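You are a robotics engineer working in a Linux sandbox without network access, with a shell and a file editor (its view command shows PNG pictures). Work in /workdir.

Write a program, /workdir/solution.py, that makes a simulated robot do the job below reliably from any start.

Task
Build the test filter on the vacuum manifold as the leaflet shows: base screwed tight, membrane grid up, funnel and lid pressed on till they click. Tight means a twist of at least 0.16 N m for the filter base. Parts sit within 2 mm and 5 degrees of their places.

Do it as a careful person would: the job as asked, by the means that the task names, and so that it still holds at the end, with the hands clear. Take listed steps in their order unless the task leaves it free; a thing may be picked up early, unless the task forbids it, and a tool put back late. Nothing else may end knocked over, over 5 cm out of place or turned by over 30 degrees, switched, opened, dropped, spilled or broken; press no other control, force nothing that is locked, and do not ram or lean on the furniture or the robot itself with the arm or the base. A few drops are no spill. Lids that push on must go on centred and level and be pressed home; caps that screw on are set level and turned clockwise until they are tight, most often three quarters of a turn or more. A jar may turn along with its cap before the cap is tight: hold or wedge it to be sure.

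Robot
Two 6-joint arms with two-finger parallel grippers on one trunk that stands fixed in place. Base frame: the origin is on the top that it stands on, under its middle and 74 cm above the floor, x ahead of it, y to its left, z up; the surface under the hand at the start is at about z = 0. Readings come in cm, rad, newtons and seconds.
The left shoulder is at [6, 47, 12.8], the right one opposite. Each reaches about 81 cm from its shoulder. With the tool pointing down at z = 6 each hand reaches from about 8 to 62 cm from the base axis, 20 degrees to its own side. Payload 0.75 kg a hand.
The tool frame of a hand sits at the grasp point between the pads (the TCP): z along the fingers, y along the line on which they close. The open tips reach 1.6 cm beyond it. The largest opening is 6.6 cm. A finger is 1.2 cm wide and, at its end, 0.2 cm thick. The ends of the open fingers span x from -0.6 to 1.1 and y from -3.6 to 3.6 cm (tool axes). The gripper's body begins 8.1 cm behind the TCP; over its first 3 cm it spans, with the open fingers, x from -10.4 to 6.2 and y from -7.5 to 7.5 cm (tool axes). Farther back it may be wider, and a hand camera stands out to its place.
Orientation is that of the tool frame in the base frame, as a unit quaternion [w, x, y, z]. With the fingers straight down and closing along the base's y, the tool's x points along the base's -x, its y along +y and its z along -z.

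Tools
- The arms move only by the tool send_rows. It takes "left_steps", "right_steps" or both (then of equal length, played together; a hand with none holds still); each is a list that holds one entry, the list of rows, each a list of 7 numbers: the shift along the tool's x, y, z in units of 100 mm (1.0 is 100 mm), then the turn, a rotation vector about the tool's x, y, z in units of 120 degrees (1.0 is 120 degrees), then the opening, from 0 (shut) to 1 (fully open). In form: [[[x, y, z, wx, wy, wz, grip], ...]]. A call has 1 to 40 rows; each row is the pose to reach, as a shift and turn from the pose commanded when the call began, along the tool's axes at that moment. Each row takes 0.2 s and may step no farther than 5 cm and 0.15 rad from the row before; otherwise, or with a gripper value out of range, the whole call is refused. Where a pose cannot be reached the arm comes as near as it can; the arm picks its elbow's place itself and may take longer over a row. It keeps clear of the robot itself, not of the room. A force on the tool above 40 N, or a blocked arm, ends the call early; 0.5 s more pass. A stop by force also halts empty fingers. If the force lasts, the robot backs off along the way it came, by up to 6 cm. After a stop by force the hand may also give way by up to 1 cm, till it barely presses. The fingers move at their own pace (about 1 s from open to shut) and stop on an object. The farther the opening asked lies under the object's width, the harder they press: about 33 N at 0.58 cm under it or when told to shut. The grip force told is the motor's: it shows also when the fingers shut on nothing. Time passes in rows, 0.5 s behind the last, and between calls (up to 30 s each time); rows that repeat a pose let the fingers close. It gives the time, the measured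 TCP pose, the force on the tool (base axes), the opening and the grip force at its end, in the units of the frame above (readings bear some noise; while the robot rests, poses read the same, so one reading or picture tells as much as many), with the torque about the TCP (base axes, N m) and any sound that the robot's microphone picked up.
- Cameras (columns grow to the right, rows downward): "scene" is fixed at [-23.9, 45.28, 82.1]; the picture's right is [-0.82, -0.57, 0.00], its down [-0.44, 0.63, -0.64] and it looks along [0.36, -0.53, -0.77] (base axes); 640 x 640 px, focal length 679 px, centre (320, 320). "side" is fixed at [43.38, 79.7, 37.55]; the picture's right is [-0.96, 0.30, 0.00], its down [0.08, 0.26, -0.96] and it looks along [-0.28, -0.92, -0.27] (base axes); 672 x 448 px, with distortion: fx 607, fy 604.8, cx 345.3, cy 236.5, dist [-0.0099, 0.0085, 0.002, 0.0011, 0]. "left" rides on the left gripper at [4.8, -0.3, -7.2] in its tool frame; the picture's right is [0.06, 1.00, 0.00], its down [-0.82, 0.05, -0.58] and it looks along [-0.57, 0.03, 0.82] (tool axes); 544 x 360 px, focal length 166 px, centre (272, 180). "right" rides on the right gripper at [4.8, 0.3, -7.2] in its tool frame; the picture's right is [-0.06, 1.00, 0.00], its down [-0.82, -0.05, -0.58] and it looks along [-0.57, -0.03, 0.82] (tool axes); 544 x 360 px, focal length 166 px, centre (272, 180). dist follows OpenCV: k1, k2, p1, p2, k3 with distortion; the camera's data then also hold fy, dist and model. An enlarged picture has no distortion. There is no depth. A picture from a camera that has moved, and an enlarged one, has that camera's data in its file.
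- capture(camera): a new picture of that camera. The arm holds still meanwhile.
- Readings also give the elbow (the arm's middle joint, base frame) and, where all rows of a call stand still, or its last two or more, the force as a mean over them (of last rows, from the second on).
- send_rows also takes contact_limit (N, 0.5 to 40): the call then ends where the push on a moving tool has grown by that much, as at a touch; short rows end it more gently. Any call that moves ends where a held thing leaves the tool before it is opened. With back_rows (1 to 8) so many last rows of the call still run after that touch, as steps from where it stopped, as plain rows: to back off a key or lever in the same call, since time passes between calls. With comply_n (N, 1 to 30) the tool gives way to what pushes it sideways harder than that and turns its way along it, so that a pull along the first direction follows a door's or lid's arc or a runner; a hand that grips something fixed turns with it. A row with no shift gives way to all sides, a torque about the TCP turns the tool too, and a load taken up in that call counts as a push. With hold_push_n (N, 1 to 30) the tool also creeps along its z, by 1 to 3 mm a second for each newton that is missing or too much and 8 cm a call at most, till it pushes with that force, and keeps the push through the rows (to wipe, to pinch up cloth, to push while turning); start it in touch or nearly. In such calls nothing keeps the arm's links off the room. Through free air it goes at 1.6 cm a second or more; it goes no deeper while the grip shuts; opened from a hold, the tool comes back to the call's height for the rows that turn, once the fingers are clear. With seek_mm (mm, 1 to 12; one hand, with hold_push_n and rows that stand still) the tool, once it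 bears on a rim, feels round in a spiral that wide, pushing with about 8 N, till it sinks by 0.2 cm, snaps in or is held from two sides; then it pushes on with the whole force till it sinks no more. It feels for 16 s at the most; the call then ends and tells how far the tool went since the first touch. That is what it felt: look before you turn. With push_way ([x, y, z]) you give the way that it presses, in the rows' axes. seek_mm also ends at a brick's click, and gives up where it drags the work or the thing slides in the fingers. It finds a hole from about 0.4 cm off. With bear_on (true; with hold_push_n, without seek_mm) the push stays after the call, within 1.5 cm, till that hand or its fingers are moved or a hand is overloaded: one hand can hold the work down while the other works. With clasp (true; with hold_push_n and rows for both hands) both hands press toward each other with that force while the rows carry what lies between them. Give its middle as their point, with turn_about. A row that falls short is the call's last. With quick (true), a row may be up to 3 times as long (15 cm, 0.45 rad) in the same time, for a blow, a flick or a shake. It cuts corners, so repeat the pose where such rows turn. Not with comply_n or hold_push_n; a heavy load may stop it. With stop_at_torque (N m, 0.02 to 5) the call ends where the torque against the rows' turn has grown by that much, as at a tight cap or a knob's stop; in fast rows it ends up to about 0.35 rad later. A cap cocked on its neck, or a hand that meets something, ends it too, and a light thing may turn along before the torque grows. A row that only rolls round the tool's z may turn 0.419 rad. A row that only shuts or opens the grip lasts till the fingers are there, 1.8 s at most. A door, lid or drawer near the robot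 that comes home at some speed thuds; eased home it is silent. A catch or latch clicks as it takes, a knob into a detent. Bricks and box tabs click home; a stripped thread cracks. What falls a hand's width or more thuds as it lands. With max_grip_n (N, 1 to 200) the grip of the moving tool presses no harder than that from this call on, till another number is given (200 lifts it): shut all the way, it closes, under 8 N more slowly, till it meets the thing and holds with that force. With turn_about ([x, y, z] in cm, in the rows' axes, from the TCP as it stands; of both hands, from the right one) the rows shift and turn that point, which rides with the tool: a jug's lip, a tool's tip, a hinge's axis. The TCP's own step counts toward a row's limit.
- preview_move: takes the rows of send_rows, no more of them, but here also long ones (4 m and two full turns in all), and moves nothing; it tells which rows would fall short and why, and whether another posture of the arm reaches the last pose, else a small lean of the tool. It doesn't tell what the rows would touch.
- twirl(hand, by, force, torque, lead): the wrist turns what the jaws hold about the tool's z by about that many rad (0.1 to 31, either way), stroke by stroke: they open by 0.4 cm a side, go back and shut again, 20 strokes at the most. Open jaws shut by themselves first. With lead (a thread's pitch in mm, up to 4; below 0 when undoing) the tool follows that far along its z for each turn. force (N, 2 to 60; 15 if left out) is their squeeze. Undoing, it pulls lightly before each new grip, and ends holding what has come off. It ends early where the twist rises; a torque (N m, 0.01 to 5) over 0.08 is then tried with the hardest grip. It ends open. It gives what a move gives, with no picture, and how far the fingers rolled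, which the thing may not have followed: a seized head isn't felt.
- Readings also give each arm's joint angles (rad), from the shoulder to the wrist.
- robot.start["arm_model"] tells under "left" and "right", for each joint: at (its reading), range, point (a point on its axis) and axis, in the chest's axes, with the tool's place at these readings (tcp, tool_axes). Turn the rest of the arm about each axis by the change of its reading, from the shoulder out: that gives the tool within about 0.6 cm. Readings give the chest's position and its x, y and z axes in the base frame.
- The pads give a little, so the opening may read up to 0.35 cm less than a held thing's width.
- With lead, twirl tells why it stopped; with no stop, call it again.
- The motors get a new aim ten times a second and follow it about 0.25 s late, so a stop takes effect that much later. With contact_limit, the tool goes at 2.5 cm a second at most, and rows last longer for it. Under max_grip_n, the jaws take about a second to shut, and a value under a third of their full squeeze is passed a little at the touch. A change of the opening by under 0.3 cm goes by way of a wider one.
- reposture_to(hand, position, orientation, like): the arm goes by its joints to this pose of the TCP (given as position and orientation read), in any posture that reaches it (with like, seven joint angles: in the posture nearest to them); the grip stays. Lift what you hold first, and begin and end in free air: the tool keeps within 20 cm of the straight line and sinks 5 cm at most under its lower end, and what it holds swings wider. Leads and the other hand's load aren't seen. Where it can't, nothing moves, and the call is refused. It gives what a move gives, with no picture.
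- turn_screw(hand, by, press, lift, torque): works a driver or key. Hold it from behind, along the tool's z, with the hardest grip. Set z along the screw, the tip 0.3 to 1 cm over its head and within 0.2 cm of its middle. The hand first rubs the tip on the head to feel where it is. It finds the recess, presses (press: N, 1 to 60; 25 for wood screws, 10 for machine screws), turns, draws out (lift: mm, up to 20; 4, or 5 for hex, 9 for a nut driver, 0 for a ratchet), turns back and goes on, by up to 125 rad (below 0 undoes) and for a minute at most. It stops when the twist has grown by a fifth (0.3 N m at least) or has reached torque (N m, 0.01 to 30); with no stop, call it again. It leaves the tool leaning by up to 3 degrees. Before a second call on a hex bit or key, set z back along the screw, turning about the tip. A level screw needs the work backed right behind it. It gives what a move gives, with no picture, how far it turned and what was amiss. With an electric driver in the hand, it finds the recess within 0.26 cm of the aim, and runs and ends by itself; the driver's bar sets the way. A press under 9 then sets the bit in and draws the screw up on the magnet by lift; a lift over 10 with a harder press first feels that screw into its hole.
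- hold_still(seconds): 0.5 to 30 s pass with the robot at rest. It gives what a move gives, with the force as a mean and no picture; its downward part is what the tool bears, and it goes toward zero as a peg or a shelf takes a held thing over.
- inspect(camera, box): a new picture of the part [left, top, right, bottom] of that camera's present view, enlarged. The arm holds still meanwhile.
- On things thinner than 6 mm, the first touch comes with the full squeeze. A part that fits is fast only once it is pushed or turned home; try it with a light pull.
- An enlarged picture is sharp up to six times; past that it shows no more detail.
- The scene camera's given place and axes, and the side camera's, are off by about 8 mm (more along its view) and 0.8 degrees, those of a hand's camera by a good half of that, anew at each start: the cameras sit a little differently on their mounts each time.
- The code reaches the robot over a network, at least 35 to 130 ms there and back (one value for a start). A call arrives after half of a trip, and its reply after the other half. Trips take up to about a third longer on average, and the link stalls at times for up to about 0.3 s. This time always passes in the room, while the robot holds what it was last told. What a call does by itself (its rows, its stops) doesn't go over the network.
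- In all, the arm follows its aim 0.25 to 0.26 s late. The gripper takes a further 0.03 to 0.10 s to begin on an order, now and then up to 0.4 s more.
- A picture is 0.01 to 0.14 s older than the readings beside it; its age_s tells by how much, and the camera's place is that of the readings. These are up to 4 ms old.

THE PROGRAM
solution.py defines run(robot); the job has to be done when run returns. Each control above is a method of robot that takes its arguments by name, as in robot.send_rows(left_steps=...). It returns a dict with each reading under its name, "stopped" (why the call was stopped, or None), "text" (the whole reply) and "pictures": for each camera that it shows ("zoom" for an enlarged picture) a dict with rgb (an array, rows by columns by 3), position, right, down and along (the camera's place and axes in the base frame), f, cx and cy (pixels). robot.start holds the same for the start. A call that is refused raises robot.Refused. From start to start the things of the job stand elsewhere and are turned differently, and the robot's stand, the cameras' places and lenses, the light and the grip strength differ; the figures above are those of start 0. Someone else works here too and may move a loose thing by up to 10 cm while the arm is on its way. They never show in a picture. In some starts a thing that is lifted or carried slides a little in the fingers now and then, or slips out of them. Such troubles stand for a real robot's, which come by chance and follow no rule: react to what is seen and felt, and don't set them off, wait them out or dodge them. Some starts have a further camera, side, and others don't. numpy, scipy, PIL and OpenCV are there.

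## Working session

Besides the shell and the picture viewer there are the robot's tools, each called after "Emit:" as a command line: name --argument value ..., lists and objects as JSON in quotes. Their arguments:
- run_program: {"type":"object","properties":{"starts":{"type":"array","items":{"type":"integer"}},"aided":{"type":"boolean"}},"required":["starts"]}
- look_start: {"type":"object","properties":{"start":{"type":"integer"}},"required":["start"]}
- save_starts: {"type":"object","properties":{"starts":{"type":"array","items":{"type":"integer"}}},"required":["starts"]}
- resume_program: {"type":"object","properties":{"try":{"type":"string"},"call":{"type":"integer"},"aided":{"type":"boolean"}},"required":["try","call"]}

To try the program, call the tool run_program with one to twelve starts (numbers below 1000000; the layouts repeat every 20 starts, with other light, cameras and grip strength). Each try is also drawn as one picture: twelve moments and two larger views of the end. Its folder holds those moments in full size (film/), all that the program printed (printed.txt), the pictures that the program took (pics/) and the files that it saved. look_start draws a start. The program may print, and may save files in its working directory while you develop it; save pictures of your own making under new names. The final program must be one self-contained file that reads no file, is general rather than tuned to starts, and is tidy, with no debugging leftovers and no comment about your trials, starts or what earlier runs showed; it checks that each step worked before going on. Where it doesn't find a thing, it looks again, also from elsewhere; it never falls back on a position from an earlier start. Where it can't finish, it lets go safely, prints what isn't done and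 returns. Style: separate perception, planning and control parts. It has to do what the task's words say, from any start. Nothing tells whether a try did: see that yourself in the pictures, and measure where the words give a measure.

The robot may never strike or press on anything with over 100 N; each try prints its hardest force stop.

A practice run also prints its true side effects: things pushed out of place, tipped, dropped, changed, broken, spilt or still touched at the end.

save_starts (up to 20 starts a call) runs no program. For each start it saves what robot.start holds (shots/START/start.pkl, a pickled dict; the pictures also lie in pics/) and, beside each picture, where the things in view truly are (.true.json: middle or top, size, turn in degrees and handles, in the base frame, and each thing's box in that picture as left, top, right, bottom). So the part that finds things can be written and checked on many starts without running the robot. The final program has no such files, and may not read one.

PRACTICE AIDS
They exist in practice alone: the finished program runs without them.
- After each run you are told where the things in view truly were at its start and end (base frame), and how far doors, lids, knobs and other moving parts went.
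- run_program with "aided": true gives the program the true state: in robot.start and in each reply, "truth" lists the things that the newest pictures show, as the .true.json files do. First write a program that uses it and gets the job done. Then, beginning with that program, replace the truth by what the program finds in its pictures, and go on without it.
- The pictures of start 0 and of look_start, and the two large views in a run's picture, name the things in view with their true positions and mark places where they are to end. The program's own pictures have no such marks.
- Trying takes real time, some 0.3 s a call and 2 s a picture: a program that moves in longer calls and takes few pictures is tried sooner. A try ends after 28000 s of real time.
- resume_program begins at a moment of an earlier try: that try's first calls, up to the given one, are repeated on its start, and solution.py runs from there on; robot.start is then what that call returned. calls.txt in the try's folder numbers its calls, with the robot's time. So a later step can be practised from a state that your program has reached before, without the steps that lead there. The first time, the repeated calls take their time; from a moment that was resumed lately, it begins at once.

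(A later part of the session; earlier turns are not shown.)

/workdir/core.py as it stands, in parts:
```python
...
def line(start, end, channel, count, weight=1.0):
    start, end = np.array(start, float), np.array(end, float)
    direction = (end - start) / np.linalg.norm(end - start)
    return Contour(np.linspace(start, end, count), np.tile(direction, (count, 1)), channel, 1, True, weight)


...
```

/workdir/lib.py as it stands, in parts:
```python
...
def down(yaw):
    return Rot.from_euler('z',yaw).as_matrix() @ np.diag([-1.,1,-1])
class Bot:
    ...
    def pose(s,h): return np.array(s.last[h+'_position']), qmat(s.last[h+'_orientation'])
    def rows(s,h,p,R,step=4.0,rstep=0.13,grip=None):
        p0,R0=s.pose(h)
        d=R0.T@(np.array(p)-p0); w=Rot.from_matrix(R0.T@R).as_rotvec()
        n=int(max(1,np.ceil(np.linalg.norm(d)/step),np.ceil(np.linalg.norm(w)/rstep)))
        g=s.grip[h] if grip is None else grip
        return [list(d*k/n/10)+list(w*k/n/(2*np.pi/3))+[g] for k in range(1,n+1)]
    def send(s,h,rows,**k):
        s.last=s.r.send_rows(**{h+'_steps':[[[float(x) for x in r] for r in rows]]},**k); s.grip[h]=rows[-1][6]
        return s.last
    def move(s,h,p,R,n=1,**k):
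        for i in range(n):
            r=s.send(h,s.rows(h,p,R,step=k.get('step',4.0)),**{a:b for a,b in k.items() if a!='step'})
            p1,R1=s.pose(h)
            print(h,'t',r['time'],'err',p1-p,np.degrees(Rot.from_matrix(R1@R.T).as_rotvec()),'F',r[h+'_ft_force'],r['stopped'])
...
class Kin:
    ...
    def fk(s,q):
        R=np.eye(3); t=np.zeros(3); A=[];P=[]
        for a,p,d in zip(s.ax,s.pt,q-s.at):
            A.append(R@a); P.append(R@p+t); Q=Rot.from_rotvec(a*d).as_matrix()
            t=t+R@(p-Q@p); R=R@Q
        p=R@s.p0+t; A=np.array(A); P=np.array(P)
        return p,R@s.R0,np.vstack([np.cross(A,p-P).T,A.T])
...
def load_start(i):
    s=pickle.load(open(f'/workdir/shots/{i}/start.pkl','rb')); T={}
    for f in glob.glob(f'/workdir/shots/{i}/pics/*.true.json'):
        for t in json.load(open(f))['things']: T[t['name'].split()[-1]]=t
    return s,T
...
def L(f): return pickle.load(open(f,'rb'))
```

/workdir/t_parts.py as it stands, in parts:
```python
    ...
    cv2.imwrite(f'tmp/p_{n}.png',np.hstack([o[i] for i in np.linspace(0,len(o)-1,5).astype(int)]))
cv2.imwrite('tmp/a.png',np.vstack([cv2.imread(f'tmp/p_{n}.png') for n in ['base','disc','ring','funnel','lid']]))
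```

```bash
cd /workdir
cat > solution.py <<'EOF'
import sys; sys.path.insert(0,'/workdir')
from lib import *
def run(robot):
    b=Bot(robot); h='right'; K=Kin(robot.start,h); out=open('log.txt','w'); data=[]
    def pr(*a): print(*a,file=out,flush=True)
    b.move('left',[24,42,30],down(0),n=1)
    def jrows(dqs):
        q=K.q(b.last); p,R,J=K.fk(q); rows=[]
        for dq in dqs:
            x=J@dq; rows.append(list(R.T@x[:3]/10)+list(R.T@x[3:]/(2*np.pi/3))+[1])
        return rows
    def err(P,R):
        p1,R1=b.pose(h); return np.r_[P-p1,Rot.from_matrix(R@R1.T).as_rotvec()]
    def jerr(P,R): return np.linalg.solve(K.fk(K.q(b.last))[2],err(P,R))
    P0=np.array([18,-3,16.]); R=down(0); b.move(h,P0,R); b.move(h,P0,R)
    for j in range(5):
        c=0; s=f'joint {j}:'; st=[1.5,3,2,2,1.5][j]
        for d in [1]*14+[-1]*20+[1]*14:
            c+=d*st; b.send(h,jrows([np.eye(6)[j]*d*st*1e-3])); e=-jerr(P0,R)*1e3
            data.append((j,c,e,K.q(b.last),b.last[h+'_ft_force'],b.last[h+'_ft_torque'],b.last['time'],err(P0,R))); s+=f' {c:.0f}:{e[j]:.1f}'
        pr(s)
    pickle.dump(data,open('data.pk','wb'))
EOF
```

```text
(no output)
```

Emit:
run_program --starts '[0,3]'

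```text
start 0: the program ran to its end; ended at 209 s after 243 calls; force stops 0; side effects: none; picture: runs/008_start0/film.png
truly, at the start (base frame, cm): support disc middle [31.2, 22.0, 0.5], turned 89.0 degrees; membrane ring middle [16.1, -36.8, 0.5], turned -167.0 degrees; filter base middle [28.6, -19.3, 1.8], turned 140.0 degrees; filter funnel middle [28.5, 1.0, 3.8], turned 145.0 degrees; vented lid middle [10.1, 32.0, 1.3], turned 159.0 degrees; leaflet middle [51.2, -4.2, 13.3], turned -89.0 degrees
truly, at the end (base frame, cm): support disc middle [31.2, 22.0, 0.5], turned 89.0 degrees; membrane ring middle [16.1, -36.8, 0.5], turned -167.0 degrees; filter base middle [28.6, -19.3, 1.8], turned 140.0 degrees; filter funnel middle [28.5, 1.0, 3.8], turned 145.0 degrees; vented lid middle [10.1, 32.0, 1.3], turned 159.0 degrees; leaflet middle [51.2, -4.2, 13.3], turned -89.0 degrees
left t 2.2 err [ 0.13 -0.19  0.19] [-0.46 -0.23 -0.11] F [6.7, -1.8, 5.7] None
right t 4.1 err [ 0.21 -0.44  0.08] [-0.57 -0.34  0.23] F [-2.2, -10.9, -1.8] None
right t 4.9 err [ 0.03 -0.01 -0.03] [ 0.23 -0.46 -0.23] F [-2.1, -10.7, -2.8] None

start 3: the program ran to its end; ended at 190 s after 243 calls; force stops 0; side effects: none; picture: runs/008_start3/film.png
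truly, at the start (base frame, cm): support disc middle [30.8, 11.8, 0.5], turned 0.0 degrees; membrane ring middle [12.6, -25.7, 0.5], turned 63.0 degrees; filter base middle [29.6, -10.3, 1.8], turned -116.0 degrees; filter funnel middle [9.5, 32.3, 3.8], turned 40.0 degrees; vented lid middle [0.6, 20.4, 1.3], turned -17.0 degrees; leaflet middle [48.9, -1.4, 13.3], turned -89.0 degrees
truly, at the end (base frame, cm): support disc middle [30.8, 11.8, 0.5], turned 0.0 degrees; membrane ring middle [12.6, -25.7, 0.5], turned 63.0 degrees; filter base middle [29.6, -10.3, 1.8], turned -116.0 degrees; filter funnel middle [9.5, 32.3, 3.8], turned 40.0 degrees; vented lid middle [0.6, 20.4, 1.3], turned -17.0 degrees; leaflet middle [48.9, -1.4, 13.3], turned -89.0 degrees
left t 1.6 err [ 0.52 -0.15 -0.2 ] [-0.34 -0.46  0.  ] F [7.2, -1.4, 7.0] None
right t 4.8 err [ 0.17 -0.48 -0.6 ] [-1.03 -0.34  0.11] F [-2.1, -9.6, -2.2] None
right t 5.5 err [0.06 0.21 0.09] [ 0.11 -0.34  0.11] F [-1.7, -10.8, -3.3] None
```

```bash
cd /workdir && cat > t_plot.py <<'EOF'
from lib import *
img=np.full((800,1600,3),255,np.uint8)
for r,run in enumerate(['008_start0','008_start3']):
    D=L(f'runs/{run}/data.pk')
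    for j in range(5):
        d=[x for x in D if x[0]==j]; c=np.array([x[1] for x in d]); e=np.array([x[2][j] for x in d]); q=np.array([x[3][j] for x in d])*1e3; q=q-q.mean()+e.mean()
        sc=[8,4,6,6,8][j]; o=np.array([j*320+100,r*400+250])
        for y,col in ((e,(255,0,0)),(q,(0,0,255))):
            p=(o+np.column_stack([c,-(y-e[0])])*sc).astype(np.int32); cv2.polylines(img,[p],False,col,1,cv2.LINE_AA)
            for u in p: cv2.circle(img,tuple(map(int,u)),2,col,-1)
        cv2.putText(img,f'j{j} bar=10mrad',(j*320+10,r*400+20),0,0.5,(0,0,0)); cv2.line(img,(j*320+10,r*400+30),(j*320+10+10*sc,r*400+30),(0,0,0),2)
cv2.imwrite('tmp/a.png',img)
EOF
python3 t_plot.py
```

```text
(no output)
```

View /workdir/tmp/a.png

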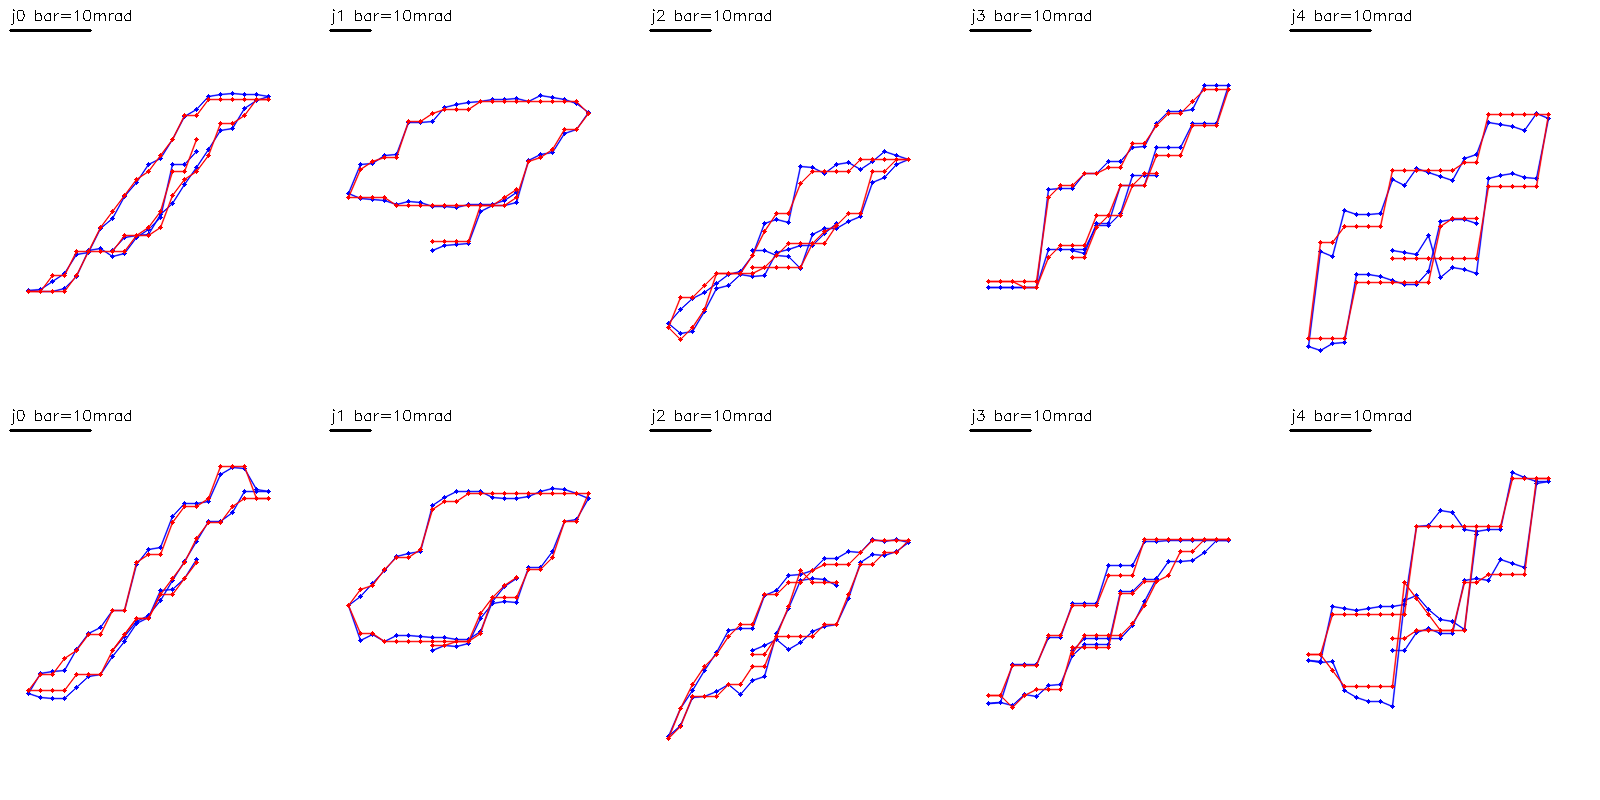

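```bash
cd /workdir
cat > solution.py <<'EOF'
import sys; sys.path.insert(0,'/workdir')
from lib import *
def run(robot):
    b=Bot(robot); out=open('log.txt','w')
    def pr(*a): print(*a,file=out,flush=True)
    for h,s in (('left',1),('right',-1)):
        p,_=b.pose(h); b.move(h,[p[0]-4,p[1],32],down(0)); b.move(h,[24,s*42,30],down(0))
    Z={'base':2.65,'disc':1.9,'ring':1.8,'funnel':6,'lid':2.9}; t0=time.time()
    for i in range(20):
        for n,t in load_start(i)[1].items():
            if n=='leaflet': continue
            c=np.array(t['centre']); h='left' if c[1]>0 else 'right'
            if np.hypot(c[0]-6,abs(c[1])-47)>21 and np.hypot(*c[:2])>15: continue
            p0,R0=b.pose(h); s=''
            for y in range(-180,180,30):
                row=lambda p,yy:[float(x) for x in np.r_[R0.T@(np.array(p)-p0)/10,0,0,-np.radians(yy)/(2*np.pi/3),1]]
                r=robot.preview_move(**{h+'_steps':[[row([22,c[1],22],y),row([c[0],c[1],16],y),row([c[0],c[1],Z[n]],y)]]})
                t=r['text']; s+=' O' if 'every' in t else ' x' if 'no clear' in t else ' p'
                if s[-1]!='O': open('all.txt','a').write(f'{i} {n} {y} {t}\n')
            pr(str(i).ljust(3),n.ljust(7),str(c[:2]).ljust(15),s)
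    pr(time.time()-t0)
EOF
```

```text
(no output)
```

Emit:
run_program --starts '[0]'

```text
start 0: the program ran to its end; ended at 62 s after 412 calls; force stops 0; side effects: none; picture: runs/009_start0/film.png
truly, at the start (base frame, cm): support disc middle [31.2, 22.0, 0.5], turned 89.0 degrees; membrane ring middle [16.1, -36.8, 0.5], turned -167.0 degrees; filter base middle [28.6, -19.3, 1.8], turned 140.0 degrees; filter funnel middle [28.5, 1.0, 3.8], turned 145.0 degrees; vented lid middle [10.1, 32.0, 1.3], turned 159.0 degrees; leaflet middle [51.2, -4.2, 13.3], turned -89.0 degrees
truly, at the end (base frame, cm): support disc middle [31.2, 22.0, 0.5], turned 89.0 degrees; membrane ring middle [16.1, -36.8, 0.5], turned -167.0 degrees; filter base middle [28.6, -19.3, 1.8], turned 140.0 degrees; filter funnel middle [28.5, 1.0, 3.8], turned 145.0 degrees; vented lid middle [10.1, 32.0, 1.3], turned 159.0 degrees
left t 1.3 err [ 0.27 -0.4  -1.08] [1.15 0.69 0.11] F [-0.4, 1.7, -6.8] None
left t 3.5 err [0.1  0.3  0.36] [-1.72 -0.69 -0.23] F [7.3, -1.4, 5.5] None
right t 4.8 err [ 0.36  0.17 -1.02] [-1.15  0.92  0.11] F [0.7, -0.2, -5.8] None
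right t 6.9 err [-0.09 -0.1   0.53] [ 1.49 -1.26  0.  ] F [5.7, 1.4, 4.9] None
```

```bash
cd /workdir && echo "yaws -180..150 step 30"; cat runs/009_start0/log.txt; grep -E "^(0 ring|2 |7 )" runs/009_start0/all.txt | cut -c1-260 | head -40
```

```text
yaws -180..150 step 30
0   ring    [ 16.1 -36.8]    x x x x x x x x p x x x
0   lid     [10.1 32. ]      x x x O O x x x x O p x
1   ring    [  6.  -33.7]    x x x x x x x x x x x x
1   base    [  1.5 -14.9]    p p p p O O O O O O O O
2   funnel  [  7.7 -12.4]    p p p x O O O O O O O O
3   funnel  [ 9.5 32.3]      x x x O O x x x x O p x
4   disc    [24.1 39.6]      O O O O O O O O O O O O
4   ring    [ 5.7 -9.3]      p p p x O O O O O O x O
4   lid     [16.2 28.8]      O O O O O O O O O O x p
5   disc    [1.5 8.7]        x x x x O x x x O p x x
5   funnel  [  3.7 -11.6]    p p p p O O O O O O O O
6   disc    [ 7.4 10. ]      O O O O O O O O O x p p
6   base    [10.8 -7.4]      p p p O O O O O O O O O
7   disc    [ 15.5 -33.2]    x p x O x x x O O O x x
8   disc    [  7.1 -10. ]    p p p x O O O O O O x O
9   disc    [ 9.4 -5.5]      p p p x O O O O O O O x
9   base    [  2.4 -29.6]    p x p p O O O x O O O O
9   funnel  [16.  29.9]      O O O O O O O O O O x p
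9   lid     [9.9 5.3]        O x O O O O O O O O p p
10  ring    [ 9.7 -0.1]      x p x x x O O O x x x O
11  funnel  [ 3.4 12. ]      O O O O O O O O O p p p
11  lid     [17.8 36.9]      x x x x O O x x x x O p
13  disc    [7.8 7.1]        O x x O O O O O O x x x
13  lid     [19.3 41.7]      x x x x x x x x x x x x
14  disc    [10.3  6.3]      O x O O O O O O O O p p
14  ring    [ 18.9 -41.1]    x x x x x x x x x x x x
15  ring    [ 9.  -8.5]      p p p x O O O O O O O O
15  funnel  [ 0.5 29.7]      O O O O O O O O O p p p
16  funnel  [  7. -11.]      p p p x O O O O O O O O
16  lid     [11.2  9.9]      O O O O O O O O O O p p
17  base    [ 4.7 12.4]      O O O O O O O O O p p p
18  disc    [ 9.2 -0.7]      x p x x x O O O x x x x
18  ring    [ 14.5 -35. ]    x x x x x x x x O x x x
18  base    [  2.3 -14.4]    p p p p O O O O O O O O
103.39542317390442
0 ring -180 right hand would fall short: row 1, 2, 3 (row 1: joint 6 at its end (1 is at the shoulder); short by 1.9 cm and 0.576 rad; no clear posture reaches the last pose from here)
0 ring -150 right hand would fall short: row 1, 2, 3 (row 1: joint 6 at its end (1 is at the shoulder); short by 0.4 cm and 0.105 rad; no clear posture reaches the last pose from here; it does with the tool turned by [-0.244, 0.07, 0.0] rad about the base axes
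0 ring -120 right hand would fall short: row 3 (row 3: the arm would meet the robot's body; short by 3.3 cm and 0.0 rad; no clear posture reaches the last pose from here; it does with the tool turned by [-0.244, -0.07, -0.017] rad about the base axes)
0 ring -90 right hand would fall short: row 3 (row 3: the arm would meet the robot's body; short by 6.2 cm and 0.0 rad; no clear posture reaches the last pose from here; it does with the tool turned by [-0.524, 0.0, -0.017] rad about the base axes)
0 ring -60 right hand would fall short: row 3 (row 3: the arm would meet the robot's body; short by 8.4 cm and 0.0 rad; no clear posture reaches the last pose from here)
0 ring -30 right hand would fall short: row 3 (row 3: the arm would meet the robot's body; short by 8.5 cm and 0.0 rad; no clear posture reaches the last pose from here)
0 ring 0 right hand would fall short: row 3 (row 3: the arm would meet the robot's body; short by 8.6 cm and 0.0 rad; no clear posture reaches the last pose from here)
0 ring 30 right hand would fall short: row 3 (row 3: the arm would meet the robot's body; short by 3.1 cm and 0.0 rad; no clear posture reaches the last pose from here; it does with the tool turned by [-0.122, 0.227, 0.0] rad about the base axes)
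0 ring 60 right hand would fall short: row 3 (row 3: the arm would meet the robot's body; short by 1.6 cm and 0.0 rad; another posture of the arm reaches the last pose)
0 ring 90 right hand would fall short: row 3 (row 3: the arm would meet the robot's body; short by 7.3 cm and 0.0 rad; no clear posture reaches the last pose from here)
0 ring 120 right hand would fall short: row 3 (row 3: the arm would meet the robot's body; short by 8.3 cm and 0.0 rad; no clear posture reaches the last pose from here)
0 ring 150 right hand would fall short: row 3 (row 3: the arm would meet the robot's body; short by 8.3 cm and 0.0 rad; no clear posture reaches the last pose from here)
2 funnel -180 right hand would fall short: row 1, 2, 3 (row 1: joint 6 at its end (1 is at the shoulder); short by 10.6 cm and 1.047 rad; another posture of the arm reaches the last pose)
2 funnel -150 right hand would fall short: row 1, 2, 3 (row 1: joint 6 at its end (1 is at the shoulder); short by 7.2 cm and 0.593 rad; another posture of the arm reaches the last pose)
2 funnel -120 right hand would fall short: row 1, 2, 3 (row 1: joint 6 at its end (1 is at the shoulder); short by 2.3 cm and 0.157 rad; another posture of the arm reaches the last pose)
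2 funnel -90 right hand would fall short: row 2, 3 (row 2: joint 6 at its end (1 is at the shoulder); short by 2.0 cm and 0.0 rad; no clear posture reaches the last pose from here; it does with the tool turned by [0.0, 0.262, 0.017] rad about the base axes)
7 disc -180 right hand would fall short: row 1, 2, 3 (row 1: joint 6 at its end (1 is at the shoulder); short by 2.9 cm and 0.698 rad; no clear posture reaches the last pose from here; it does with the tool turned by [-0.262, 0.0, 0.0] rad about the base axes)
7 disc -150 right hand would fall short: row 1, 2, 3 (row 1: joint 6 at its end (1 is at the shoulder); short by 1.2 cm and 0.227 rad; another posture of the arm reaches the last pose)
7 disc -120 right hand would fall short: row 2, 3 (row 2: joint 6 at its end (1 is at the shoulder); short by 0.5 cm and 0.0 rad; no clear posture reaches the last pose from here; it does with the tool turned by [0.14, 0.227, 0.017] rad about the base axes)
7 disc -60 right hand would fall short: row 3 (row 3: the arm would meet the robot's body; short by 4.1 cm and 0.0 rad; no clear posture reaches the last pose from here; it does with the tool turned by [-0.244, 0.07, 0.0] rad about the base axes)
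7 disc -30 right hand would fall short: row 3 (row 3: the arm would meet the robot's body; short by 4.2 cm and 0.0 rad; no clear posture reaches the last pose from here; it does with the tool turned by [-0.227, 0.14, 0.0] rad about the base axes)
7 disc 0 right hand would fall short: row 3 (row 3: the arm would meet the robot's body; short by 4.7 cm and 0.0 rad; no clear posture reaches the last pose from here; it does with the tool turned by [-0.192, 0.192, 0.0] rad about the base axes)
7 disc 120 right hand would fall short: row 3 (row 3: the arm would meet the robot's body; short by 3.8 cm and 0.0 rad; no clear posture reaches the last pose from here; it does with the tool turned by [-0.244, 0.07, 0.0] rad about the base axes)
7 disc 150 right hand would fall short: row 3 (row 3: the arm would meet the robot's body; short by 4.1 cm and 0.0 rad; no clear posture reaches the last pose from here; it does with the tool turned by [-0.244, -0.07, -0.017] rad about the base axes)
```

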